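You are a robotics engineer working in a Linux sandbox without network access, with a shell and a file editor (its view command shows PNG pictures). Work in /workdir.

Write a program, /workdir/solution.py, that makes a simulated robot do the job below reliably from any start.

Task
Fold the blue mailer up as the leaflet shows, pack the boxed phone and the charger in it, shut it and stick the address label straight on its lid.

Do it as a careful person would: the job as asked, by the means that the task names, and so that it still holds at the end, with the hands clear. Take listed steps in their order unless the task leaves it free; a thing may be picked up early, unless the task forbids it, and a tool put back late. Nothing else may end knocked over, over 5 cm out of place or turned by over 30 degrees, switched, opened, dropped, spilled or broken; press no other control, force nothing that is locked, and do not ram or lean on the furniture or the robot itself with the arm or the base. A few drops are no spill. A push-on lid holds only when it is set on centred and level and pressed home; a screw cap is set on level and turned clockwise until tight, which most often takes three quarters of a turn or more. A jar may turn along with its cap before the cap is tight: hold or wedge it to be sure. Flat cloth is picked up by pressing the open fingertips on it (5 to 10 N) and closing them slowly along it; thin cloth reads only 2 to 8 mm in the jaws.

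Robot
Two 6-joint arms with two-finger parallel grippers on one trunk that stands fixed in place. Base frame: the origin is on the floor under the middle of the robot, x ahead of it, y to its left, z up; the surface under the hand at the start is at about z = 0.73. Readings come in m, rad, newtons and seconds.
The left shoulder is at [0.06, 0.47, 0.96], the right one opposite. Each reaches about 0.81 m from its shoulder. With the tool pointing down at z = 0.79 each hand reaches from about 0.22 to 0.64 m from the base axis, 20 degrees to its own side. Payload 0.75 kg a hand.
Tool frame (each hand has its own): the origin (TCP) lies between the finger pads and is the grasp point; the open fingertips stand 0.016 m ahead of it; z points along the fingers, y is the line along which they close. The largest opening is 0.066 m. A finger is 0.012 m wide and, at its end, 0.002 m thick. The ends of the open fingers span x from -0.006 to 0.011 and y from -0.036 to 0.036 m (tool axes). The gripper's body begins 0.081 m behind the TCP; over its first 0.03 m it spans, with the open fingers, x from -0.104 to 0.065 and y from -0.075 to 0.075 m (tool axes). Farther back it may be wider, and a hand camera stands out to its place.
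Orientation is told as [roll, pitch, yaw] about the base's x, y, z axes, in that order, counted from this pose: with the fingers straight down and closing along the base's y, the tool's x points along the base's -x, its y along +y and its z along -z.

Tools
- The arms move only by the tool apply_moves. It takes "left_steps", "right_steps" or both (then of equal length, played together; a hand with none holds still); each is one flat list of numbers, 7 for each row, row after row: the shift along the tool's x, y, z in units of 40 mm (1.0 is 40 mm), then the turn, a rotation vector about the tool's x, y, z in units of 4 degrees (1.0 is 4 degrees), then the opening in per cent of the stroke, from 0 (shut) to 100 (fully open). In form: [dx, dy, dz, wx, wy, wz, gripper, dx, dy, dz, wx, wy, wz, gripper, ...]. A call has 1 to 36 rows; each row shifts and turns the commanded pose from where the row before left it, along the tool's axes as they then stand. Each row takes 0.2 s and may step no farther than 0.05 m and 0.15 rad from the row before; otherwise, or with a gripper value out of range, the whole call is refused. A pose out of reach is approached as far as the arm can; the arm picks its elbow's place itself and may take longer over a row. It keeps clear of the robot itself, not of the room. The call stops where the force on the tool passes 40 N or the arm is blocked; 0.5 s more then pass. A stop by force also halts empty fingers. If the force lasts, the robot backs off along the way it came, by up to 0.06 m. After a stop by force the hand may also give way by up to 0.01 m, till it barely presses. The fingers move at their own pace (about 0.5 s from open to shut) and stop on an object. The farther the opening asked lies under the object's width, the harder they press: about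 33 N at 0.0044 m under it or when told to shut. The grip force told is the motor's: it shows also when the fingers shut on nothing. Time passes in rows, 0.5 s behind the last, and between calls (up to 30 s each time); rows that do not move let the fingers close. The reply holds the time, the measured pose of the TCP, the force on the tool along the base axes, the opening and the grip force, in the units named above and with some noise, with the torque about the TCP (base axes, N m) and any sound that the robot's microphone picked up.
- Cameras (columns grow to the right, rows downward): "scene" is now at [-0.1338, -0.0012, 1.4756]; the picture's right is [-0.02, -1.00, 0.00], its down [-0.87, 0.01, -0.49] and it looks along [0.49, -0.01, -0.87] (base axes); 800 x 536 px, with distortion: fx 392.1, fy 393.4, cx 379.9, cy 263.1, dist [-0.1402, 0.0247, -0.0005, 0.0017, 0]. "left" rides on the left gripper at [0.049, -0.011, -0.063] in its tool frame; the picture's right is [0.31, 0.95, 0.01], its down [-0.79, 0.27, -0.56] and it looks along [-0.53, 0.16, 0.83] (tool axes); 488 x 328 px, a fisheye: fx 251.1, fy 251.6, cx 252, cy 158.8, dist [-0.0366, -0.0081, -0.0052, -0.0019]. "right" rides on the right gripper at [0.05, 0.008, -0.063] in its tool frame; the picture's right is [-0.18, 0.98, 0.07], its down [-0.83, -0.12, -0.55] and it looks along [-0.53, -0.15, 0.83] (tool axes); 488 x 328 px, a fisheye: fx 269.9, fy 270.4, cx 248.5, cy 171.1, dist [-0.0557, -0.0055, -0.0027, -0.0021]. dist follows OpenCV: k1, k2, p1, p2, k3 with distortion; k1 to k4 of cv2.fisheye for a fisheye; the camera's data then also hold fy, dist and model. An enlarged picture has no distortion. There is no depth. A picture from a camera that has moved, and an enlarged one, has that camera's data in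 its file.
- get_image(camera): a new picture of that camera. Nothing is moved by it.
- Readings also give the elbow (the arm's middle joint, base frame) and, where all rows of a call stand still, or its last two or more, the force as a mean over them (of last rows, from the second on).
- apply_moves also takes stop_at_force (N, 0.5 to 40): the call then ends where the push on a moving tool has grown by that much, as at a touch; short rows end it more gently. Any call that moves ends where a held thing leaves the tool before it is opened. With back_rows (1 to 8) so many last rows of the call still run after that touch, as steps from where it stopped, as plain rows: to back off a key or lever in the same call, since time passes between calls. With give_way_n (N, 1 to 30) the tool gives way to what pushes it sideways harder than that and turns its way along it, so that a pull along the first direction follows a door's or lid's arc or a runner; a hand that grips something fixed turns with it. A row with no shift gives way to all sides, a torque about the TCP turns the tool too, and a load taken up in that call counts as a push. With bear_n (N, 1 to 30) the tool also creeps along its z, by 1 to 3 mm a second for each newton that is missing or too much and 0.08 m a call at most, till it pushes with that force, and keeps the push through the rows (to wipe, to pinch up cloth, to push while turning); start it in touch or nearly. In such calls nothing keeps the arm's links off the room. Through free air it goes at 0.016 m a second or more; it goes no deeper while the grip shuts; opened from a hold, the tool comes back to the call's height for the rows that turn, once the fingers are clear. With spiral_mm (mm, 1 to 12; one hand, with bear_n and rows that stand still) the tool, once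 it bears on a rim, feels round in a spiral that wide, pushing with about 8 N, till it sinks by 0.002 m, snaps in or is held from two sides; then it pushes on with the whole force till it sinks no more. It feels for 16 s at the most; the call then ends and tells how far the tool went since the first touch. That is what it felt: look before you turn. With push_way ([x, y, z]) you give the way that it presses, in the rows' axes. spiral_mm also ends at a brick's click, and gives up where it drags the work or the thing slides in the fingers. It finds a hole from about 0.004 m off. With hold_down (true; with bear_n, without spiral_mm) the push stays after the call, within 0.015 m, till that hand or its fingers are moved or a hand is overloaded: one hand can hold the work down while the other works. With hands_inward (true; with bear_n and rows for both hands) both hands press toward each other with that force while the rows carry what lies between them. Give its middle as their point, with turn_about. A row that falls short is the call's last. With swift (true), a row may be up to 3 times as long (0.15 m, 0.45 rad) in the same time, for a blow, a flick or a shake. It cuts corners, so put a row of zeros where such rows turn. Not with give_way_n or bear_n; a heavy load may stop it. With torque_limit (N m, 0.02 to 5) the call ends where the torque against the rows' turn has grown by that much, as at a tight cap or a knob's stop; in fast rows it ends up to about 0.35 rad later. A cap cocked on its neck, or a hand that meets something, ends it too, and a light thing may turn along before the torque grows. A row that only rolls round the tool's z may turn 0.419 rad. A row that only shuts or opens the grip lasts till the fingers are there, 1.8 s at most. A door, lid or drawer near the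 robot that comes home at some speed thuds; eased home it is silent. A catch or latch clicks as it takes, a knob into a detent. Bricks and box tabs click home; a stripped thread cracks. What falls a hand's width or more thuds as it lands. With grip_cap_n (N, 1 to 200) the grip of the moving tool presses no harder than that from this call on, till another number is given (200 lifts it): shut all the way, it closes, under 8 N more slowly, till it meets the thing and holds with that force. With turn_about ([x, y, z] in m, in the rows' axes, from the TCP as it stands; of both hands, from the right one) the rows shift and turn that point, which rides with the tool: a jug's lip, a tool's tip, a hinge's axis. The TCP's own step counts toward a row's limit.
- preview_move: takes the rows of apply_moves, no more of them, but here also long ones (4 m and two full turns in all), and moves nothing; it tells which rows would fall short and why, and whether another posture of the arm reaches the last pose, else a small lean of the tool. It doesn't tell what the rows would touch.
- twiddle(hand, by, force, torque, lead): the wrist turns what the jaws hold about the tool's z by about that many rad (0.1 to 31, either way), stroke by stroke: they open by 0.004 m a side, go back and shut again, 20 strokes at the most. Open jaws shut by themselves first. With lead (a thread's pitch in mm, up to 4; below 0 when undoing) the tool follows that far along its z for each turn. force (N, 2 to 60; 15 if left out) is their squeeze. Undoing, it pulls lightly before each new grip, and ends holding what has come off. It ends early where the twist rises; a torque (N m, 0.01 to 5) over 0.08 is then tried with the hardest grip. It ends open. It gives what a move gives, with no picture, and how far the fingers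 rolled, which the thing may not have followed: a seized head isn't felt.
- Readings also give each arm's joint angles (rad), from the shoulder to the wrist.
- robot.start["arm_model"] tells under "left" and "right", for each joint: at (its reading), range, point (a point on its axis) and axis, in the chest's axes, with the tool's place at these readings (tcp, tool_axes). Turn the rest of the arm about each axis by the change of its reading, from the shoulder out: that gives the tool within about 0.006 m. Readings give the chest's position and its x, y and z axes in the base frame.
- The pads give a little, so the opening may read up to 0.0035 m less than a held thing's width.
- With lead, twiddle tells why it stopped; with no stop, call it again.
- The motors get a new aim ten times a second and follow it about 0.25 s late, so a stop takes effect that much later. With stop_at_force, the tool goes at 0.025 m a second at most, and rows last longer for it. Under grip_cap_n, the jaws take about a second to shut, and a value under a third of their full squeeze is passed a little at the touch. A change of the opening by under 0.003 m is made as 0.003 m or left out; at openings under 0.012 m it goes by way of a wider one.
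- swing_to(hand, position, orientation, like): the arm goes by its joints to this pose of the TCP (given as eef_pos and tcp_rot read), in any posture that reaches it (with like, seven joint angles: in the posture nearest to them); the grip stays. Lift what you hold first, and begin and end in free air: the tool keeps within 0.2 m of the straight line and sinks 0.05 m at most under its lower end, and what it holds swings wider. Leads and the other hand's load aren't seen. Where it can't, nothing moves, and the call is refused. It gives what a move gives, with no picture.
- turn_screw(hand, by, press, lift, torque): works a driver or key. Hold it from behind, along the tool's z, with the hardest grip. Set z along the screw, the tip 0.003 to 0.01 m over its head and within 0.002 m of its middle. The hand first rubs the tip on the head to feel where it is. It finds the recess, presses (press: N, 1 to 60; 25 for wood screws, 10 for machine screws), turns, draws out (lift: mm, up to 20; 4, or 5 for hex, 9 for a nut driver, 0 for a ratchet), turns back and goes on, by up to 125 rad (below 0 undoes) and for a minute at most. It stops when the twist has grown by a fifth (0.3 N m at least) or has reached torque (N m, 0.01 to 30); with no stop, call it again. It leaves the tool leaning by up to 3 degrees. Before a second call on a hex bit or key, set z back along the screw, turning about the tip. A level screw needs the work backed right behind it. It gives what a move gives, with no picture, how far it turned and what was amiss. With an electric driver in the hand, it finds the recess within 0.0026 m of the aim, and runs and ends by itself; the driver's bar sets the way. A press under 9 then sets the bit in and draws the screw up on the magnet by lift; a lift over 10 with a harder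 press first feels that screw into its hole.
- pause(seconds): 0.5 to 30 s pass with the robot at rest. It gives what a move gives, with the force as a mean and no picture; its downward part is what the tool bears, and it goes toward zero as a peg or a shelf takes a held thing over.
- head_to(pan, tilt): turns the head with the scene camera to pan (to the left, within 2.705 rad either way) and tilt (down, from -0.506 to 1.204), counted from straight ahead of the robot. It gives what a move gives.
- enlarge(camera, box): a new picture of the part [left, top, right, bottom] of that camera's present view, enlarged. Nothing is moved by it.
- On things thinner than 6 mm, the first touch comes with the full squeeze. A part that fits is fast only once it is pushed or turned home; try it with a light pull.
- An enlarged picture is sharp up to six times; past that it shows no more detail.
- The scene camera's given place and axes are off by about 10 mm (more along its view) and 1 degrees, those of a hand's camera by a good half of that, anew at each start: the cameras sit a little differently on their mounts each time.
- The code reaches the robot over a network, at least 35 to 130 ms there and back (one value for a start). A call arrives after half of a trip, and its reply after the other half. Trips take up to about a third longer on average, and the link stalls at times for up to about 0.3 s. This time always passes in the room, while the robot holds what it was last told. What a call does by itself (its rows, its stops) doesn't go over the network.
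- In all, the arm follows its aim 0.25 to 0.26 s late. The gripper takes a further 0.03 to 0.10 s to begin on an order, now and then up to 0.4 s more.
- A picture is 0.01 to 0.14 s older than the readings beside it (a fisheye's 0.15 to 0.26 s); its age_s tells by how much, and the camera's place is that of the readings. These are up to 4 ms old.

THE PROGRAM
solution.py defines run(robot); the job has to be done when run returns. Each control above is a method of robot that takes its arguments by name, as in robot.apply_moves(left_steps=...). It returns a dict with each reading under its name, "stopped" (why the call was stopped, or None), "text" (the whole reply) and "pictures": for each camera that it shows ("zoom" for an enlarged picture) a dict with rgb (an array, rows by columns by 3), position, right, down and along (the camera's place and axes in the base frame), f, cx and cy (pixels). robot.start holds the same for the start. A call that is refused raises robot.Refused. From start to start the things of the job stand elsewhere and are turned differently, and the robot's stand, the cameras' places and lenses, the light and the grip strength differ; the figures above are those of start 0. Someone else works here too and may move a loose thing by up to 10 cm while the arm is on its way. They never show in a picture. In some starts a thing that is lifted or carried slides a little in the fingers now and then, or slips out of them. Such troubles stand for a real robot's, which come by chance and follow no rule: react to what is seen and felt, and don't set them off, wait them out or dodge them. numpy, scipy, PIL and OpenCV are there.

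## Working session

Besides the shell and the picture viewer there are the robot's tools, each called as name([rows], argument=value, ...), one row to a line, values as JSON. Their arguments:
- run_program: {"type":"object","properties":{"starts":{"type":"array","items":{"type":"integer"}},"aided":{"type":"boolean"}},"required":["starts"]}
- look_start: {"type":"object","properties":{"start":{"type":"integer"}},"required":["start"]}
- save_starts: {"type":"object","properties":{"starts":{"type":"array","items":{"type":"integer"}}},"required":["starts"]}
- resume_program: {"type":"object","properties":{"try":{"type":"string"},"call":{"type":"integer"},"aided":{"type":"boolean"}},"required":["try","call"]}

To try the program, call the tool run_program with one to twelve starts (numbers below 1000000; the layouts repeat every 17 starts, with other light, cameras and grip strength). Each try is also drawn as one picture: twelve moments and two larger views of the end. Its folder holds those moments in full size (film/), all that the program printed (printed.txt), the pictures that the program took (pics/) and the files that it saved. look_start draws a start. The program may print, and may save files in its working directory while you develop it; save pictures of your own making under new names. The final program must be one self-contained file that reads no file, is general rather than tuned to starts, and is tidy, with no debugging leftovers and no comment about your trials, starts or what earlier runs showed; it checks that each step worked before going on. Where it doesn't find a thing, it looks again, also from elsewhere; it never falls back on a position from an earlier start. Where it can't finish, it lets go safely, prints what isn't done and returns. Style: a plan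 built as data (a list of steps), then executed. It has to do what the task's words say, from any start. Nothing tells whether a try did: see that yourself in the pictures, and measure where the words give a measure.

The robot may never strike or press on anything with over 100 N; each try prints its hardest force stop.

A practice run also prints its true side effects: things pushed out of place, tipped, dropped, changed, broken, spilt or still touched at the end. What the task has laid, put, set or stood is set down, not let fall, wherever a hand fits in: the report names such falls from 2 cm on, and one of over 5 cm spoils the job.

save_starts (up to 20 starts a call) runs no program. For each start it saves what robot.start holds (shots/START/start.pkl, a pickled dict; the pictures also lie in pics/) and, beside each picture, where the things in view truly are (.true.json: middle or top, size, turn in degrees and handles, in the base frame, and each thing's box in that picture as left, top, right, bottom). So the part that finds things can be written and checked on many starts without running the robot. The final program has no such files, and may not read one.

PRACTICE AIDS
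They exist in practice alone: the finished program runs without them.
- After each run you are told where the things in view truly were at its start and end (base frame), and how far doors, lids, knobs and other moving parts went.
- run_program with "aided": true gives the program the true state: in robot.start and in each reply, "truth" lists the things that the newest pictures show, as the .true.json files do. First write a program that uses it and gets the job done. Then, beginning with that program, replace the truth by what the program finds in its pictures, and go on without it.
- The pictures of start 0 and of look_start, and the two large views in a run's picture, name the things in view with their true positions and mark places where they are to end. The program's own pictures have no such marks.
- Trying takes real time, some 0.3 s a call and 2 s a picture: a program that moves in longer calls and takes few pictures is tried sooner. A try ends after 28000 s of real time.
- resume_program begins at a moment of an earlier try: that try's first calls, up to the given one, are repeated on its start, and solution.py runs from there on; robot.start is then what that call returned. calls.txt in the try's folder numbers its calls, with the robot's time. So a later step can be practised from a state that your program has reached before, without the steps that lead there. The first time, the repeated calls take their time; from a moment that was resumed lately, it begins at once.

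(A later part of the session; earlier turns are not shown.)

```bash
cd /workdir && cat src/g_things.py src/e_panels.py; cat t5.py; cat build.sh ed brief.sh log.sh last.sh; cat exp/all.py exp/r.py
```

```text
# The phone, the charger and the label's feeder

PHONE, CHARGER, LABEL = "boxed phone", "charger", "address label"
FEEDER_HEIGHT = 0.0755


class Block(namedtuple("Block", "T size")):
    """An upright cuboid; T is the pose of the middle of its top, with x along its length."""

    def clearance(self, points):
        inside = apply(inv(self.T), points)
        return np.maximum((np.abs(inside[..., :2]) - self.size[:2] / 2).max(-1), inside[..., 2])

    def points(self):
        return apply(self.T, wireframe(cuboid((-500, 500), (-500, 500), (-1000, 0)) * self.size))


def feeder_of(label):
    return Block(label.T @ pose(p=mm(45, 0, 0)), mm(118, 120, 75))


PLATFORM = Block(pose(p=(-0.31, 0, 0.833)), np.array([1.0, 2.0, 0.1]))
PLATFORM_EDGE = cuboid((100, 192), (-550, 550), (833,))
BACKDROP = Block(pose(p=(1.1, 0, 1.1)), np.array([1.0, 2.0, 0.4]))

# A thing's usual size, the height of the outline that it shows and that outline's size, and its least contrast.
Look = namedtuple("Look", "size height outline contrast")
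LOOKS = {PHONE: Look(mm(132, 56, 17), 0.017, mm(132, 56), 0.06),
         CHARGER: Look(mm(57, 41, 17), 0.0085, mm(62, 46), 0.4),
         LABEL: Look(mm(76, 56, 0), FEEDER_HEIGHT, mm(76, 56), 0.4)}


def standing_out(name, rgb):
    """A picture in which the thing is lighter than what lies round it."""
    red, green, blue = np.moveaxis(np.log(cv2.GaussianBlur(rgb, (0, 0), 0.7) + 10), -1, 0)
    if name == PHONE:
        return (green + blue) / 2 + np.clip(2 * (np.minimum(green, blue) - red) - 0.1, 0, 0.4)
    if name == CHARGER:
        return -np.where(blue_mask(rgb), np.percentile(blue, 70), np.maximum(red, blue))
    return red


def find_outline(view, name, T, reach, turns):
    """The best place for a thing's outline in the plane of T, within reach of it, and how well its four sides show."""
    look, cell = LOOKS[name], 0.002
    light, (a, b) = standing_out(name, view.rgb), np.round(look.outline / 2 / cell).astype(int)
    band = 3 if name == CHARGER else 1
    half = np.hypot(*reach) + look.outline[0] / 2 + 0.02
    grid = np.stack([*np.meshgrid(*[np.arange(-half, half, cell)] * 2, [0], indexing="ij")], -1)[:, :, 0]
    best = (-np.inf, T)
    for yaw in np.radians(turns):
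        places = grid @ rot_z(yaw).T
        pixels = view.project(apply(T, places))
        top, seen = sample(light, pixels), view.inside(pixels) & (sample(np.uint8(view.hidden), pixels) == 0)
        sides = []
        for (axis, far, length), s in product(((0, a, (2 * b - 3, 1)), (1, b, (1, 2 * a - 3))), (1, -1)):
            step = np.tanh((np.roll(top, s * band, axis) - np.roll(top, -s * (band + 1), axis)) / look.contrast)
            sides.append(np.roll(cv2.blur(step * seen, length), -s * far, axis))
        score = np.where((np.abs(places[..., :2]) <= reach).all(-1), 0.75 * np.mean(sides, 0) + 0.25 * np.min(sides, 0), -1)
        if score.max() > best[0]:
            best = (score.max(), T @ pose(rot_z(yaw), places.reshape(-1, 3)[score.argmax()]))
    return best[::-1]


def fit_outline(view, name, T, outline):
    """The exact pose and size of an outline that lies near T, and the share of it that shows."""
    light, steps = standing_out(name, view.rgb), np.arange(-8, 8.01, 0.25)
    normals = np.repeat([EX, -EX, EY, -EY], [10, 10, 20, 20], 0)
    along = np.cross(EZ, normals) * np.concatenate([np.linspace(-0.8, 0.8, n) for n in (10, 10, 20, 20)])[:, None]
    size = 1000 * np.array([*outline, 0])
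    for width in (5, 2.5):
        rim = (normals + along) * size / 2
        pixels = view.project(apply(T, (rim[:, None] + steps[:, None] * normals[:, None]) / 1000))
        fall = -8 * ndimage.gaussian_filter1d(sample(light, pixels), 2, axis=1, order=1) / LOOKS[name].contrast
        weighted = np.log1p(np.maximum(fall, 0)) / (1 + 0.3 * (steps / width) ** 2)
        good = (weighted.max(1) > 0.25) & view.inside(pixels).all(1)
        terms = np.column_stack([normals[:, :2], np.cross(rim, normals)[:, 2] / 50, np.abs(normals[:, :2]) / 2])[good]
        fit = least_squares(lambda x: np.r_[terms @ x - steps[weighted.argmax(1)][good], 0.02 * x[:3],
                                            np.tile(0.2 * (x[3:] + size[:2] - 1000 * outline), 6)],
                            np.zeros(5), loss="soft_l1" if width > 3 else "cauchy", f_scale=0.5)
        T, size = T @ flat_pose(*fit.x[:2] / 1000, 0, fit.x[2] / 50), size + [*fit.x[3:], 0]
    return T, size[:2] / 1000, (np.abs(fit.fun[:good.sum()]) < 1).sum() / len(good)


def recognise(view, name, foot, reach, turn_range, least=0.6):
    """A thing as a block, if it shows within reach of the pose that its foot should have."""
    look = LOOKS[name]
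    T, score = find_outline(view, name, foot @ pose(p=look.height * EZ), reach, span(-turn_range, turn_range, 3))
    T, outline, share = fit_outline(view, name, T, look.outline)
    inside = view.project(apply(T, cuboid(*[range(-300, 301, 100)] * 2, (0,)) * [*outline, 0]))
    if min(score, share) < least or lookup(np.float32(blue_mask(view.rgb)), inside).mean() > 0.35:
        return None
    return Block(T @ pose(p=max(0, look.size[2] - look.height) * EZ), look.size)


# The mailer as panels on creases

def both_halves(*half):
    return [*half, *((x, -y) for x, y in half[::-1])]


def panel_table():
    """Each panel's parent, a point and the direction of its crease, and its corners, all in the flat blank."""
    table = {
        "floor": (None, (0, 0), EX, both_halves((-51.5, 93.4), (51.5, 93.4))),
        "front": ("floor", (-51.5, 0), EY, both_halves((-99, 0), (-102.2, 7.8), (-110, 11), (-110, 90), (-51.5, 90))[1:]),
        "back": ("floor", (51.5, 0), -EY, both_halves((51.5, 90), (110, 90))),
        "lid": ("back", (110.4, 0), -EY, both_halves((110.4, 82.5), (209.5, 82.5))),
        "flap": ("lid", (209.5, 0), -EY, both_halves((209.5, 77.7), (241.5, 77.7), (249.6, 75.5), (256.4, 70.6),
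                                                     (261, 63.5), (262.6, 56)))}
    ear = [(54.7, 90), (54.7, 133), (58, 136.8), (92.1, 136.8), (106.8, 112.3), (108.3, 90)]
    for side, s in SIDE.items():
        for name, parent, y, corners in (
                ("front ear", "front", 90, [(-x, y) for x, y in ear[::-1]]), ("back ear", "back", 90, ear),
                ("outer", "floor", 93.4, [(-53, 93.4), (-53, 152.3), (53, 152.3), (53, 93.4)]),
                ("top", side + " outer", 152.3, [(-49.2, 152.3), (-49, 159), (49, 159), (49.2, 152.3)]),
                ("inner", side + " top", 159, [(-49, 159), (-45.9, 215.1), (45.9, 215.1), (49, 159)]),
                ("wing", "lid", 82, [(111.5, 82), (115.3, 94.6), (121.4, 105.4), (131.2, 115.3), (142.5, 124.3),
                                     (155.5, 131.8), (185.5, 131.8), (203.5, 82)])):
            table[f"{side} {name}"] = (parent, (0, s * y), s * EX, [(x, s * y) for x, y in corners][::int(s)])
    return {name: (parent, mm(*pivot, 1.5), axis, mm(*corners)) for name, (parent, pivot, axis, corners) in table.items()}


PANELS = panel_table()


def crease_angle(name, angles):
    """The angle given for an inner wall is that of its whole roll, which it shares with the wall's top."""
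    side, _, part = name.partition(" ")
    if part not in ("top", "inner"):
        return angles.get(name, 0)
    roll = angles.get(side + " inner", 0)
    return min(0.75 * roll, 90) if part == "top" else max(0.25 * roll, roll - 90)


def panel_pose(name, angles):
    """Carries points of the flat blank to where they are with the creases at these angles (degrees)."""
    parent, pivot, axis, _ = PANELS[name]
    if parent is None:
        return np.eye(4)
    R = rotv(axis * np.radians(crease_angle(name, angles)))
    return panel_pose(parent, angles) @ pose(R, pivot - R @ pivot)


def slab(name, angles):
    """The corners of a panel's outer and inner face."""
    corners = PANELS[name][3]
    return apply(panel_pose(name, angles), [np.column_stack([corners, [z] * len(corners)]) for z in (0, CARD)])


def card_points(angles):
    return np.vstack([np.linspace(face, np.roll(face, 1, 0), 8).reshape(-1, 3)
                      for face in (slab(name, angles)[0] for name in PANELS)])


def spot(panel, angles, point):
    """Where a point of the flat blank lies now (mm), and the normal of its panel's inner face."""
    T = panel_pose(panel, angles)
    return 1000 * apply(T, mm(*point)), T[:3, 2]


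FINGER = np.array([(2 + x * (6 + 0.36 * up), y * (2 + 0.33 * up), -up)
                   for up in range(0, 61, 2) for x in (-1, 0, 1) for y in (0, 1)])


def touching(panel, angles, place, axes, fingers=(-1, 1)):
    """As spot, for a fingertip over a place on a panel's outer face when the finger just touches that face."""
    points = np.vstack([FINGER * [1, f, 1] for f in fingers]) @ axes.T @ panel_pose(panel, angles)[:3, :3] + [*place, 0]
    corners = np.float32(1000 * PANELS[panel][3])
    depth = max([z for x, y, z in points if cv2.pointPolygonTest(corners, (x, y), False) > 0], default=0)
    return spot(panel, angles, (*place, -depth))
exec(open('/workdir/vis.py').read())
D=[]
for r in sorted(glob.glob('runs/070_*')):
    for f in sorted(glob.glob(r+'/rec_*.pkl')):
        d=ld(f)
        if d['name']==LABEL and d['args'][2]==24: D.append(d)
montage([d['view'].rgb[60:480,150:700] for d in D],'pics/m.png',5,340)
for az,a in [(0,0),(109,7),(125,8),(140,8),(155,8),(125,12),(140,12),(155,12)]:
    o=''
    for d in D:
        T0=d['args'][0]@pose(p=FEEDER_HEIGHT*EZ); p=mm(-30,-19,0); out=turn(EZ,180-az)[:,0]; R=turn(np.cross(EZ,out),a); T0=T0@pose(R,p-R@p)
        T,s=find_outline(d['view'],LABEL,T0,(.02,.02),span(-24,24,3)); T,sz,sh=fit_outline(d['view'],LABEL,T,LOOKS[LABEL].outline); E=inv(T0)@T
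        o+=' | s%.2f %.2f %4.1f %4.1f y%4.1f'%(s,sh,*E[:2,3]*1000,np.degrees(yaw_of(E)))
    print(az,a,o)
#!/bin/bash
cd /workdir; cat src/*.py exp/dev.py "$@" > solution.py; python3 -m py_compile solution.py
#!/bin/bash
cd /workdir; (echo "from sub import sub"; cat) | python3 -
#!/bin/bash
# brief.sh RUN : troubles, repeats, stops
cd /workdir; for d in runs/$1*; do echo "== $d"; awk '/^STEP/{s=$2} /SEE/{n[s]++; m=substr($4,2)+0; if(m>0.025) print "  ["s"] "$0} !/^#/&&!/^STEP/&&!/heard: click/&&!/^CAL/{print "  ["s"] "$0} /REC.* NO/{print "  ["s"] "$0}' $d/out.txt | cut -c1-${2:-190}; done
#!/bin/bash
# log.sh RUN from to : trace lines between calls
cd /workdir; awk -v a=$2 -v b=$3 '/^#/{n=substr($1,2)+0} n>=a&&n<=b' runs/$1*/out.txt | grep -v "^#[0-9]* park |$" | cut -c1-${4:-170}
#!/bin/bash
cd /workdir; d=$(ls -dt runs/* | head -1); echo $d; cat $d/out.txt | cut -c1-${1:-230}
def main(robot):
    job=Job(Body(robot)); job.prepare(PREPARATION[0]); save(job,'cal'); print('CAL call',robot.n,job.box[:3,3]*1000,np.degrees(yaw_of(job.box)))
    job.prepare(PREPARATION[1]); steps(job)
def main(robot):
    job=resume(robot,'059_start14/ck_3.pkl'); job.fold_front(); state(job)
```

```bash
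cd /workdir && cat exp/dev.py exp/truth.py; cat src/f_track.py
```

```text
import pickle, sys, os, traceback, time
np.set_printoptions(suppress=True, linewidth=220, precision=1)
LONG={'front':'front wall','back':'back wall','lid':'lid','flap':'tuck flap'}; SHORT={'front':'F','back':'B','lid':'L','flap':'T'}
for _s in HANDS:
    for _a,_b,_c in (('front ear','front ear','fe'),('back ear','back ear','be'),('outer','outer wall','o'),('top','wall top','t'),('inner','inner wall','i'),('wing','lid wing','w')):
        LONG[_s+' '+_a]=_s+' '+_b; SHORT[_s+' '+_a]=_s[0]+_c
class Spy:
    def __init__(s,robot): s.r=robot; s.start=robot.start; s.Refused=robot.Refused; s.n=0; s.truth={}; s.fresh={}; s.shown={}; s.note(robot.start)
    def note(s,r):
        for t in r.get('truth') or []: s.truth[t['name']]=t; s.fresh[t['name']]=t
        f=s.fresh; m=f.get('blue mailer'); P='blue mailer '
        if m and r.get('truth'):
            X=rot_z(np.radians(m['yaw']+90))[:,0]
            for par,ch,sg in (('back wall','back ear',1),('front wall','front ear',-1),('lid','lid wing',1)):
                for h in HANDS:
                    c=f.get(P+h+' '+ch)
                    if c and P+par not in f and (par!='lid' or P+'back wall' in f):
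                        a=np.array(c['axis'])*SIDE[h]; a=np.degrees(np.arctan2(sg*a[2],a@X)); a=(a+90)%360-90
                        f[P+par]={'now':a-(f[P+'back wall']['now'] if par=='lid' else 0)}
    def __getattr__(s,name):
        def f(**k):
            s.n+=1
            if name not in('get_image','enlarge'): s.fresh={}
            r=getattr(s.r,name)(**k); s.note(r)
            if r.get('stopped'): print('   STOP',s.n,r['stopped'][:160])
            for line in r['text'].split('\n'):
                key=line.split(':')[0]
                if name not in('get_image','enlarge') and not key.startswith(('left_','right_','left joints','right joints','chest','head pan','stopped','stops so')) and key!='t': print('   TEXT',s.n,line[:200])
            return r
        return f
def true_angles(spy): return {n:spy.fresh['blue mailer '+l]['now'] for n,l in LONG.items() if 'blue mailer '+l in spy.fresh}
def true_state(job):
    f=job.body.robot.fresh; P=[]; A=true_angles(job.body.robot); B=None
    for h in HANDS:
        t=A.pop(h+' top',None); i=A.pop(h+' inner',None)
        if t is not None and i is not None: A[h+' inner']=t+i
    for n in ('front','back','left outer','right outer'):
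        t=f.get('blue mailer '+LONG[n])
        if t and 'pivot' in t: P.append((PANELS[n][1],t['pivot']))
    m=f.get('blue mailer')
    if m: P.append((np.zeros(3),m['centre']))
    if m or len(P)>1:
        yaw=np.radians(m['yaw']+90) if m else yaw_of(job.box); a,b=map(np.array,zip(*P))
        x=least_squares(lambda x:np.r_[(apply(flat_pose(x[0],x[1],0,x[2]),a)-b)[:,:2].ravel(),(x[2]-yaw)*(0.057 if m else 1e-4)],[0.3,0,yaw]).x
        B=flat_pose(x[0],x[1],job.box[2,3],x[2])
    return B,A
def changes(spy):
    out=''
    for n,a in true_angles(spy).items():
        if abs(a-spy.shown.get(n,0))>=1.5: spy.shown[n]=a; out+=' %s%.0f'%(SHORT[n],a+.01)
    for n,k in (('blue mailer','box'),(PHONE,'ph'),(CHARGER,'ch'),(LABEL,'lab'),('label feeder','feed')):
        m=spy.fresh.get(n)
        if m:
            v=np.array([*np.array(m['centre'])*1000,m['yaw']+90*(k in('box','lab')),m['tilt']])
            if np.abs(v-spy.shown.get(k,0)).max()>=2: spy.shown[k]=v; out+=' %s(%.0f %.0f %.0f y%.0f t%.0f)'%(k,*v)
    return out
FINE=set(); EYES=[]; SHOW=set(); FOCUS=[20,0,50,200]
def ints(v): return ' '.join('%d'%round(x) for x in v)
def _trace(self,paths,step=30,_play=Hands.play,**o):
    f=sys._getframe(1)
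    while f.f_code.co_name=='go': f=f.f_back
    if f.f_code.co_name in FINE and len(paths)==1:
        (h,path),=paths.items()
        for a in path: _trace(self,{h:[a]},step,**o)
        return
    try:
        _play(self,paths,step,**o)
        if f.f_code.co_name=='_trace' or f.f_code.co_name in SHOW: self.zoom(apply(self.box,mm(*FOCUS[:3])),FOCUS[3]/1000); [self.body.look(h) for h in EYES]
    finally:
        b=self.body; B=self.box if self.box is not None else np.eye(4); s=''
        for h in paths:
            a=paths[h][-1]; p=apply(inv(B)@b.where(h),a.at)*1000
            if f.f_code.co_name!='park': s+=' %s[%s] e[%s] F[%s] g%.1f'%(h[0].upper(),ints(p),ints(p-apply(inv(B)@a.T,a.at)*1000),ints(np.array(b.reply[h+'_force'])@B[:3,:3]),b.reply[h+'_grip_width']*1000)
        print('#%d %s%s |%s'%(b.robot.n,f.f_code.co_name,s,changes(b.robot)))
class _P(pickle.Pickler):
    def persistent_id(s,o):
        if isinstance(o,type) and globals().get(o.__name__) is o and o.__module__==Spy.__module__: return o.__name__
class _U(pickle.Unpickler):
    def persistent_load(s,n): return globals()[n]
def dump(o,path):
    with open(path,'wb') as f: _P(f).dump(o)
def load(path): return _U(open(path,'rb')).load()
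def small(v): v=copy.copy(v); v.rgb=v.rgb.astype(np.uint8); return v
def save(job,name):
    r=job.body.robot; job.body.robot=None; rep=job.body.reply; job.body.reply={k:v for k,v in rep.items() if k!='pictures'}
    w=job.wide; job.wide=copy.copy(w); job.wide.rgb=None
    dump((job,r.n,r.truth,r.shown),'ck_%s.pkl'%name); job.body.robot=r; job.wide=w; job.body.reply=rep
def resume(spy,path):
    job,spy.n,spy.truth,spy.shown=load('/workdir/runs/'+path); job.body.robot=spy; return job
STEPS=[(s,st[i+1:]) for st in PLAN for i,s in enumerate(st)]
def steps(job,first=0,last=99):
    for k,(s,rest) in list(enumerate(STEPS))[first:last+1]:
        save(job,k); print('STEP',k,s.name,'call',job.body.robot.n,'t',round(job.body.reply['t'])); job.carry_out(s,rest)
    save(job,k+1); print('END',k+1,'call',job.body.robot.n,'t',round(job.body.reply['t']))
def run(robot):
    sys.stdout=open('out.txt','w',buffering=1); Hands.play=_trace
    try: main(Spy(robot))
    except Exception: traceback.print_exc(file=sys.stdout)
def dbg(job,*a):
    if type(job) is Job and type(job.body.robot) is Spy: print('   ',*a)
def state(job,tag=''):
    if type(job) is not Job or type(job.body.robot) is not Spy: return
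    job.body.look('scene'); job.body.look('left'); job.body.look('right'); job.zoom(apply(job.box,mm(*FOCUS[:3])),FOCUS[3]/1000)
    print('   ',tag,' '.join('%s%.0f'%(SHORT[n],a) for n,a in true_angles(job.body.robot).items()))
def hands_now(job): return {h:(job.body.where(h),job.body.reply[h+'_grip_width']) for h in HANDS}
def true_thing(job,name):
    t=job.body.robot.truth[name]; s=np.array(t['size'])
    if name==LABEL: return Block(flat_pose(*t['centre'][:2],job.box[2,3]+FEEDER_HEIGHT,np.radians(t['yaw']+90)),mm(76,56,0))
    return Block(flat_pose(*t['centre'][:2],job.box[2,3]+s[2],np.radians(t['yaw'])),s)
def _tracker(job,_f=Looker.tracker):
    t=_f(job); fit=t.fit
    def f(before,expected,changed):
        x=fit(before,expected,changed); r=job.body.robot; B,A=true_state(job); a=dict(zip(CREASES,x[3:]))
        dump(dict(view=small(t.view),box=job.box,angles=dict(job.angles),before=before,names=changed,B=B,A=A,hands=hands_now(job),unknown=np.packbits(t.card==0)),'see_%03d.pkl'%r.n)
        print('#%d SEE t%d m%.3f box(%.0f %.0f y%.1f)'%(r.n,job.body.reply['t'],t.misfit(x),*x[:3]),'' if B is None else 'err(%s %.1f)'%(ints(x[:2]-1000*B[:2,3]),x[2]-np.degrees(yaw_of(B))),
              ' '.join('%s%.0f'%(SHORT[n],a[n])+('/%.0f'%A[n] if n in A else '') for i,n in enumerate(CREASES) if n in changed or abs(x[3+i]-before[3+i])>3 or abs(a[n]-A.get(n,a[n]))>4),'|',changes(r))
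        return x
    t.fit=f; return t
Looker.tracker=_tracker
_rec=recognise; _fo=find_outline; _fi=fit_outline; LAST={}
def find_outline(*a): r=_fo(*a); LAST['s']=r[1]; return r
def fit_outline(*a): r=_fi(*a); LAST['f']=r; return r
def recognise(view,name,*a):
    b=_rec(view,name,*a); r=LAST['robot']; T,sz,sh=LAST['f']; t=r.truth.get(name)
    dump(dict(view=small(view),name=name,args=a,truth=t),'rec_%03d.pkl'%r.n)
    print('#%d REC'%r.n,name[:5],view.camera,'yes' if b else 'NO','s%.2f sh%.2f'%(LAST['s'],sh),ints(T[:2,3]*1000),'y%.1f'%np.degrees(yaw_of(T)),
          'err(%s %.1f)'%(ints((T[:2,3]-t['centre'][:2])*1000),np.degrees(wrap(2*(yaw_of(T)-np.radians(t['yaw']+90*(name==LABEL))))/2)) if t else '','|',changes(r))
    return b
_init=Spy.__init__
def _i(s,robot): _init(s,robot); LAST['robot']=s
Spy.__init__=_i


# Following the mailer in the scene camera's pictures

def crease_range(name):
    ranges = {"ear": (-25, 135), "inner": (-15, 183), "outer": (-1, 93), "lid": (-70, 93), "wing": (-30, 130),
              "flap": (-30, 130)}
    return ranges.get(name.split()[-1], (-1, 120))


CREASES = [name for name in PANELS if name != "floor" and not name.endswith("top")]


def panel_at(points):
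    """The number of the panel at places of the flat blank, -1 for none."""
    cells = np.clip(np.round(points[..., :2] * 2000 + 600), 0, 1199).astype(int)
    return PANEL_MAP[cells[..., 1], cells[..., 0]]


def panel_rims():
    """A map of the panels, and points round each panel with its number and the way out of it."""
    panel_map, rows = np.full((1200, 1200), -1, np.int16), []
    for number, (*_, corners) in enumerate(PANELS.values()):
        cv2.fillPoly(panel_map, [np.round(corners * 2000 + 600).astype(np.int32)], number)
        sense = np.sign(cv2.contourArea(np.float32(corners), oriented=True))
        for a, b in zip(corners, np.roll(corners, -1, 0)):
            n = max(1, round(np.linalg.norm(b - a) / 0.005))
            rows += [(number, [*a + (b - a) * (i + 0.5) / n, CARD / 2], sense * np.cross([*unit(b - a), 0], EZ))
                     for i in range(n)]
    return panel_map, *map(np.array, zip(*rows))


PANEL_MAP, EDGE_PANEL, EDGE, EDGE_OUT = panel_rims()
EDGE_IS_CUT = (panel_at(EDGE + 0.001 * EDGE_OUT) < 0) & (np.abs(EDGE[:, 0]) > 0.056)


def distance_to(mask):
    return cv2.distanceTransform(np.uint8(mask == 0), cv2.DIST_L2, cv2.DIST_MASK_PRECISE)


def lookup(image, pixels):
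    return ndimage.map_coordinates(image, pixels.T[::-1], order=1, mode="nearest")


def mailer_state(box, angles):
    """The mailer's x and y in mm, then its turn and the creases in degrees."""
    return np.r_[1000 * box[:2, 3], np.degrees(yaw_of(box)), [angles[name] for name in CREASES]]


class Shape:
    """The mailer in one state, as a camera would see it."""

    def __init__(self, state, table, view):
        self.view, self.angles = view, dict(zip(CREASES, state[3:]))
        poses = {"floor": flat_pose(*state[:2] / 1000, table, np.radians(state[2]))}
        for name, (parent, pivot, axis, _) in list(PANELS.items())[1:]:
            R = rotv(axis * np.radians(crease_angle(name, self.angles)))
            poses[name] = poses[parent] @ pose(R, pivot - R @ pivot)
        self.poses = np.array(list(poses.values()))
        self.eyes = np.einsum("pij,pi->pj", self.poses[:, :3, :3], view.T[:3, 3] - self.poses[:, :3, 3])
        self.facing = np.sign(self.eyes[:, 2] - CARD / 2) * CARD / 2

    def edge_points(self, chosen, on_face=False):
        T, lift = self.poses[EDGE_PANEL[chosen]], on_face * self.facing[EDGE_PANEL[chosen], None] * EZ
        return np.einsum("nij,nj->ni", T[:, :3, :3], EDGE[chosen] + lift) + T[:, :3, 3]

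    def silhouette(self, scale=1):
        image = np.zeros(self.view.size[::-1] // scale, np.uint8)
        faces = [corners @ T[:3, :2].T + T[:3, 2] * (CARD / 2 + z) + T[:3, 3]
                 for (*_, corners), T, z in zip(PANELS.values(), self.poses, self.facing)]
        pixels = np.round(((self.view.project(np.vstack(faces)) + 0.5) / scale - 0.5) * 16).astype(np.int32)
        for face in np.split(pixels, np.cumsum([len(face) for face in faces[:-1]])):
            cv2.fillPoly(image, [face], 1, shift=4)
        return image

    def outline(self):
        """The edge points that lie on the silhouette's border."""
        inner = cv2.erode(cv2.dilate(self.silhouette(), disc(6)), disc(8))
        return np.flatnonzero(lookup(np.float32(inner), self.view.project(self.edge_points(slice(None), True))) < 0.5)

    def cuts(self):
        """The points of cut edges that face the camera with no panel in between."""
        sight = self.eyes[EDGE_PANEL] - EDGE
        chosen = np.flatnonzero(EDGE_IS_CUT & ((sight * EDGE_OUT).sum(1) > 0.3 * np.linalg.norm(sight, axis=1)))
        local = (self.edge_points(chosen) - self.poses[:, None, :3, 3]) @ self.poses[:, :3, :3]
        sight = self.eyes[:, None] - local
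        share = (CARD / 2 - local[..., 2:]) / sight[..., 2:]
        hidden = (share[..., 0] > 0.003) & (panel_at(local + share * sight) == np.arange(len(PANELS))[:, None])
        return chosen[~hidden.any(0)]


class Tracker:
    """Fits the mailer's state to the blue in one picture and to the thin brown lines of its cut edges."""

    def __init__(self, view, table, hidden, other_blue):
        self.view, self.table = view, table
        blue, level = np.uint8(blue_mask(view.rgb)), blueness(cv2.GaussianBlur(view.rgb, (0, 0), 1))
        past_halfway = 2 * level > cv2.dilate(level, disc(4)) + cv2.erode(level, disc(4))
        blue = cv2.erode(blue, disc(2)) | cv2.dilate(blue, disc(2)) & past_halfway
        card = cv2.morphologyEx(cv2.morphologyEx(blue, cv2.MORPH_CLOSE, disc(6)), cv2.MORPH_OPEN, disc(2))
        dark = np.uint8(view.rgb.max(2) < 0.55 * np.median(view.rgb[..., 2][card > 0]))
        enclosed = ndimage.binary_fill_holes(card | cv2.morphologyEx(dark, cv2.MORPH_OPEN, disc(4)) & ~hidden)
        hidden = (hidden | enclosed) & (card == 0)
        unknown = np.pad((hidden | other_blue & (card > 0))[1:-1, 1:-1], 1, constant_values=True)
        self.card = np.float32(2.0 * card - 1) * ~unknown
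        self.clear = distance_to(unknown)
        self.to_outline = cv2.GaussianBlur(distance_to(card) - distance_to(1 - card) + card - 0.5, (0, 0), 1)
        warmth = cv2.GaussianBlur(view.rgb[..., 0] - 0.8 * view.rgb[..., 2], (0, 0), 1.5)
        lines = (cv2.morphologyEx(warmth, cv2.MORPH_TOPHAT, disc(7)) > 12) & (warmth > 0) & (self.to_outline < -2)
        self.to_cut = cv2.GaussianBlur(distance_to(lines) - distance_to(~lines), (0, 0), 1.5) + 2.5
        self.cut = (np.exp(-(self.to_cut / 6) ** 2) - 0.4) * (self.to_outline < -4) * (self.clear > 3)
        self.coarse = cv2.resize(self.card, tuple(view.size // 2), interpolation=cv2.INTER_AREA)

    def shape(self, state):
        return Shape(state, self.table, self.view)

    def score(self, state):
        shape = self.shape(state)
        cuts = self.view.project(shape.edge_points(shape.cuts()))
        return 4 * np.vdot(self.coarse, np.float32(shape.silhouette(2))) + 100 * lookup(self.cut, cuts).sum()

    def search(self, state):
        """The state with the mailer pushed and turned to where its silhouette fits best."""
        card = np.pad(cv2.resize(self.card, tuple(self.view.size // 4), interpolation=cv2.INTER_AREA), 50)
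        middle, trials = np.array([*state[:2] / 1000, self.table]), [state]
        for yaw in range(-32, 33, 4):
            trial = state + yaw * np.eye(len(state))[2]
            fit = cv2.matchTemplate(card, np.float32(self.shape(trial).silhouette(4)), cv2.TM_CCORR)
            shift = 4 * (np.array(cv2.minMaxLoc(fit)[3]) - 50)
            trial[:2] = 1000 * self.view.on_plane(self.view.project(middle) + shift, self.table)[0, :2]
            trials.append(trial)
        return max(trials, key=self.score)

    def scan(self, state, name, expected, trust):
        """The state with one crease at the angle that fits best; a tie goes to the expected angle."""
        i = 3 + CREASES.index(name)
        trials = [np.r_[state[:i], angle, state[i + 1:]] for angle in (state[i], *span(*crease_range(name), 5))]
        return max(trials, key=lambda trial: self.score(trial) - trust * np.log1p(abs(trial[i] - expected[i]) / 5))

    def refine(self, state, expected, spread, tolerances):
        def errors(x):
            shape = self.shape(x)
            off = np.r_[lookup(self.to_outline, self.view.project(shape.edge_points(outline, True))),
                        lookup(self.to_cut, self.view.project(shape.edge_points(cuts)))]
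            return np.r_[off / np.hypot(1, off / tolerance), 3 * (x - expected) / spread]

        low, high = np.array([(-np.inf, np.inf)] * 3 + [crease_range(name) for name in CREASES]).T
        for tolerance in tolerances:
            shape = self.shape(state)
            outline, cuts = shape.outline(), shape.cuts()
            pixels = self.view.project(shape.edge_points(outline, True))
            outline = outline[lookup(self.clear, pixels) > 2 + np.abs(lookup(self.to_outline, pixels))]
            cuts = np.setdiff1d(cuts[lookup(self.cut, self.view.project(shape.edge_points(cuts))) != 0], outline)
            state = least_squares(errors, np.clip(state, low + 0.1, high - 0.1), bounds=(low, high), max_nfev=8).x
        return state

    def fit(self, before, expected, changed):
        """Begin at the expected state; if that doesn't explain the picture, also as if the last step had failed."""
        spread = np.array([20, 20, 8] + [25 if name in changed else 5 if abs(angle) > 5 else 1.5
                                         for name, angle in zip(CREASES, expected[3:])])
        fits = []
        for share, moved in product((1, 0, 0.5), (True, False)):
            state = np.r_[expected[:3], (before + share * (expected - before))[3:]]
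            state = self.search(state) if moved else state
            for names, tolerances in ((changed, (8, 4)), (CREASES, (5, 2.5, 1.5))):
                for name in names:
                    state = self.scan(state, name, expected, 30 if name in changed else 200)
                state = self.refine(state, expected, np.hypot(spread, state - expected), tolerances)
            fits.append(state)
            if self.misfit(state) < 0.008:
                break
        return max(fits, key=self.score)

    def misfit(self, state):
        """The share of the card that a state doesn't account for."""
        wrong = np.uint8(self.card * (2.0 * self.shape(state).silhouette() - 1) < 0)
        return cv2.morphologyEx(wrong, cv2.MORPH_OPEN, disc(3)).sum() / max(1, (self.card > 0).sum())
```

```bash
cd /workdir && ./log.sh 070_start5 329 400 200; echo; ./log.sh 070_start14 88 135 200
```

```text
#329 SEE t909 m0.002 box(325 -12 y-10.3) err(5 3 0.8) lo42 rw3/7 | 
STEP 15 roll and lock the left side wall call 329 t 909
#330 roll_side L[-17 177 40] e[3 -3 2] F[-3 2 2] g0.0 | lo42
#332 roll_side L[-6 76 29] e[3 -5 8] F[0 -4 4] g19.4 | lfe89 lbe89 lo89 lt93 li69 box(321 -15 732 y-12 t0)
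#333 roll_side L[-4 82 18] e[3 -8 7] F[-7 6 18] g22.0 | lt88 li76 rt83
#334 roll_side L[0 88 18] e[7 -2 6] F[1 1 -2] g8.3 | lt70 li110 box(323 -17 732 y-13 t0)
   TEXT 335 heard: click
#335 roll_side L[-3 88 16] e[4 -2 0] F[6 -5 14] g8.3 | lt81 li100 box(321 -16 732 y-12 t0)
#336 roll_side L[-3 88 14] e[4 -2 -2] F[7 -6 13] g8.3 | lt83 li98
#337 release L[0 86 20] e[6 -4 4] F[1 -1 -2] g24.5 | F89 B89
#338 release L[-17 87 86] e[4 -3 1] F[4 -5 -2] g24.5 |
#340 SEE t937 m0.002 box(327 -13 y-10.8) err(6 3 1.1) lo89 li176 lw13/8 rw3/7 | 
STEP 16 pack the boxed phone call 340 t 938
#341 release R[-7 -88 18] e[1 0 -2] F[0 0 -4] g20.2 |
#342 release R[-24 -90 88] e[-1 -2 -1] F[1 0 -2] g20.2 |
#344 close_in L[108 437 56] e[7 -4 1] F[2 -1 2] g65.2 |
#345 REC boxed left yes s0.49 sh0.72 512 405 y76.1 err(0 6 1.1) | 
#346 pick L[110 441 26] e[7 -4 2] F[2 0 2] g65.2 |
#347 pick L[103 445 6] e[6 -4 1] F[0 1 2] g65.2 |
#348 pick L[103 445 6] e[6 -4 1] F[0 1 3] g55.4 |
#349 pick L[100 446 38] e[3 -3 -2] F[-1 0 -4] g55.4 | ph(509 401 772 y-105 t1)
#350 pack L[0 -2 90] e[2 -2 2] F[-5 8 -1] g55.4 | ph(323 -17 822 y-102 t1)
#351 REC boxed scene yes s0.56 sh0.85 324 -13 y79.2 err(1 4 1.2) | 
#352 pack L[2 -3 31] e[3 -4 3] F[2 -2 0] g55.4 | ph(324 -19 763 y-102 t0)
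#353 pack L[1 -2 12] e[2 -3 4] F[-4 4 3] g55.4 | ph(323 -17 744 y-102 t0)
#354 pack L[0 -3 12] e[1 -3 4] F[-2 2 2] g59.8 | B87 ph(323 -17 742 y-102 t0)
#355 pack L[-1 1 24] e[0 0 -4] F[-1 0 -5] g63.0 | F86 box(322 -12 744 y-12 t1) ph(323 -14 754 y-102 t1)
#356 pack L[-1 -1 87] e[3 -2 -3] F[-1 1 -5] g63.0 | box(322 -15 807 y-12 t0) ph(323 -17 817 y-102 t0)
#357 park | F89 B89 L-36 box(321 -13 732 y-11 t0) ph(348 193 861 y-101 t15)
#358 SEE t979 m0.002 box(326 -10 y-10.6) err(5 3 0.7) lfe94/89 lw13/8 | 
#359 REC boxed scene NO s0.96 sh0.93 332 0 y79.4 err(-16 -193 0.4) | 
   TEXT 360 heard: thud
#360 close_in L[113 439 56] e[6 -4 1] F[1 -1 2] g65.5 | ph(458 324 739 y-106 t0)
#361 REC boxed left NO s0.07 sh0.25 517 402 y81.8 err(59 78 7.8) | 
#362 close_in L[112 440 110] e[5 -3 0] F[0 -1 -3] g65.5 |
#363 locate L[-138 409 244] e[6 -2 0] F[4 0 0] g65.5 |
#364 REC boxed scene yes s1.00 sh1.00 457 326 y74.7 err(-1 2 0.7) | 
#365 REC boxed scene yes s1.00 sh1.00 456 326 y74.7 err(-2 2 0.7) | 
#366 close_in L[71 350 57] e[5 -4 2] F[2 -1 2] g65.5 |
#367 REC boxed left yes s0.49 sh0.73 459 329 y74.7 err(1 5 0.7) | 
#368 pick L[73 355 26] e[5 -3 2] F[0 0 1] g65.5 |
#369 pick L[68 358 8] e[6 -3 3] F[3 0 2] g65.5 |
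#370 pick L[67 358 7] e[5 -3 2] F[-1 0 3] g55.4 |
#371 pick L[65 360 39] e[3 -2 -1] F[-1 1 -5] g55.4 | ph(456 326 771 y-106 t1)
#372 pack L[1 -3 90] e[3 -3 2] F[-5 8 -1] g55.4 | ph(322 -17 821 y-101 t0)
#373 REC boxed scene yes s0.58 sh0.43 324 -13 y85.7 err(1 4 6.7) | 
#374 pack L[4 0 30] e[5 -3 2] F[0 -1 0] g55.4 | ph(325 -14 761 y-101 t0)
#375 pack L[4 -1 14] e[5 -4 6] F[0 0 5] g55.4 | box(322 -14 734 y-11 t2) ph(325 -14 745 y-101 t1)
#376 pack L[3 -1 13] e[4 -4 5] F[3 -4 4] g59.8 | F88 B87 box(324 -14 732 y-11 t0) ph(326 -15 742 y-101 t0)
#377 pack L[1 2 29] e[2 -1 1] F[-1 1 -2] g64.8 | B89 box(323 -10 732 y-12 t0) ph(324 -10 742 y-102 t0)
#378 pack L[0 0 92] e[4 -3 2] F[0 2 -4] g64.8 |
#380 SEE t1024 m0.002 box(328 -7 y-11.2) err(5 3 0.9) lfe95/89 lw13/9 | 
#381 REC boxed scene yes s0.97 sh1.00 329 -8 y78.9 err(5 2 0.9) | 
STEP 17 pack the charger call 381 t 1025
#382 close_in L[-121 415 56] e[5 -2 1] F[2 -1 3] g64.8 |
#383 REC charg left yes s0.94 sh0.92 287 430 y-51.0 err(0 2 1.0) | 
#384 pick L[-118 417 26] e[7 -3 2] F[1 1 3] g64.8 |
#385 pick L[-125 421 7] e[6 -2 2] F[1 -1 3] g64.8 |
#386 pick L[-126 421 7] e[6 -2 2] F[1 -1 4] g42.5 |
#387 pick L[-127 421 40] e[4 -2 0] F[0 -1 -4] g42.5 | ch(286 429 773 y128 t1)
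#388 pack L[2 -2 91] e[4 -2 3] F[-5 7 -1] g42.5 | ch(326 -11 822 y79 t0)
#389 REC charg scene NO s0.39 sh0.58 332 -7 y79.6 err(6 4 0.6) | 
#390 pack L[3 -4 47] e[4 -4 2] F[1 0 1] g42.5 | ch(326 -13 778 y79 t0)
#391 pack L[3 -4 28] e[4 -4 3] F[1 -2 2] g42.5 | ch(326 -13 760 y79 t0)
#392 pack L[2 -4 28] e[3 -4 3] F[1 -2 2] g47.5 |
#393 pack L[2 -4 47] e[3 -4 2] F[-1 1 -3] g51.5 |
#394 pack L[-1 -4 92] e[3 -4 2] F[0 1 -3] g51.5 |
#396 SEE t1056 m0.002 box(328 -7 y-11.2) err(5 3 0.9) lfe95/89 | 
#397 REC charg scene yes s0.98 sh0.98 331 -10 y79.5 err(5 3 0.5) | 
STEP 18 fold the tuck flap call 397 t 1056
#398 hold_side R[-7 -92 18] e[1 -2 -2] F[0 1 2] g26.3 |
#399 hold_side R[-7 -92 17] e[2 -2 -3] F[2 2 17] g8.3 | F89 box(322 -12 732 y-12 t0) ph(324 -12 742 y-102 t0)
#400 move_mailer R[13 35 18] e[-1 -5 -2] F[-3 -7 14] g8.3 | box(348 112 732 y0 t0) ph(350 113 742 y-90 t0) ch(352 111 759 y91 t0)

#88 SEE t190 m0.000 box(319 52 y-3.7) err(1 1 1.2) B56/56 | 
STEP 2 lift the edge of the front wall call 88 t 191
#90 move_mailer L[19 124 7] e[-1 1 -2] F[1 -2 2] g0.0 R[19 -123 9] e[-1 0 0] F[1 1 2] g0.0 |
#91 move_mailer L[19 123 2] e[-1 0 0] F[0 4 20] g0.0 R[19 -124 2] e[-1 -1 0] F[-1 -4 15] g0.0 |
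#92 move_mailer L[72 93 2] e[1 2 0] F[3 1 18] g0.0 R[108 -156 1] e[2 -4 -1] F[0 -4 18] g0.0 | B53 box(380 14 735 y3 t0)
#93 move_mailer L[20 123 79] e[0 0 -1] F[0 2 -4] g0.0 R[20 -122 81] e[0 1 1] F[0 0 -3] g0.0 |
#95 SEE t211 m0.000 box(380 16 y3.8) err(1 1 1.3) B50/53 | 
#97 prise L[-48 39 9] e[-1 -1 -2] F[1 -2 1] g64.8 |
#98 prise L[-49 41 2] e[-1 1 0] F[0 5 28] g65.2 |
#99 prise L[-53 40 2] e[-6 0 0] F[-7 9 21] g60.0 | F4 box(378 14 735 y3 t0)
#100 prise L[-52 39 2] e[-4 -1 0] F[-6 7 19] g57.2 | F35 box(380 14 735 y3 t0)
#101 prise L[-46 29 28] e[1 -11 25] F[0 0 -3] g58.0 | F13 ro3 rt2 ri2 box(389 8 753 y6 t7)
#102 prise L[-49 32 42] e[-1 -8 22] F[2 -4 -3] g66.0 | box(386 13 763 y7 t11)
#103 prise L[-50 32 92] e[-2 -8 22] F[3 -5 -1] g66.0 | B51 ro1 box(390 13 735 y9 t0)
#104 park | L-0
#105 SEE t238 m0.000 box(391 15 y10.4) err(1 2 1.2) F13/12 | 
STEP 3 fold the front wall up call 105 t 239
#107 hold_down R[31 -9 3] e[-4 3 -6] F[-6 -4 6] g0.8 | box(391 15 735 y9 t0)
#108 hold_down R[33 -7 3] e[-2 5 1] F[-1 0 25] g0.8 | box(393 17 735 y9 t0)
#109 fold_front L[-118 34 46] e[-3 -8 21] F[1 -1 2] g64.8 |
#110 fold_front L[-119 37 22] e[-6 -5 19] F[-2 5 2] g64.8 |
#111 fold_front L[-15 40 42] e[2 -2 14] F[-4 4 2] g30.4 |
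#113 fold_front L[-67 35 66] e[-2 -7 22] F[-2 5 1] g30.4 |
#114 let_go L[-51 67 124] e[-2 -6 21] F[3 -6 -2] g30.4 |
#115 let_go R[33 -48 60] e[-2 1 -11] F[7 4 -3] g0.8 |
#117 SEE t282 m0.000 box(393 18 y10.4) err(0 2 1.1) F13/12 | 
#118 hold_down R[31 -10 3] e[-4 2 -6] F[-5 -5 5] g0.0 |
#119 hold_down R[32 -8 3] e[-3 4 1] F[-3 -1 25] g0.0 | box(395 19 735 y9 t0)
#120 fold_front L[-118 34 46] e[-3 -8 20] F[1 -3 2] g65.2 |
#121 fold_front L[-119 35 22] e[-5 -7 19] F[-1 2 2] g65.2 |
#122 fold_front L[-14 38 43] e[3 -4 14] F[-4 5 2] g30.0 |
#124 fold_front L[-66 33 64] e[-2 -9 21] F[-3 6 1] g30.0 |
#125 let_go L[-51 68 123] e[-2 -6 20] F[2 -5 -2] g30.0 |
#126 let_go R[31 -48 61] e[-4 0 -10] F[5 5 -3] g0.0 |
#128 SEE t324 m0.000 box(395 21 y10.3) err(1 2 1.1) F13/12 | 
#129 hold_down R[32 -8 3] e[-3 4 -6] F[-4 -3 5] g0.0 | box(396 21 735 y9 t0)
#130 hold_down R[33 -7 2] e[-2 5 0] F[0 -2 35] g0.0 |
#131 fold_front L[-119 33 45] e[-4 -9 20] F[0 -1 3] g65.6 |
#132 fold_front L[-118 34 22] e[-4 -8 19] F[-2 3 2] g65.6 |
#133 fold_front L[-14 38 41] e[3 -4 13] F[-3 4 0] g29.6 |
#135 fold_front L[-66 34 64] e[-2 -8 21] F[-3 6 1] g29.6 |
```

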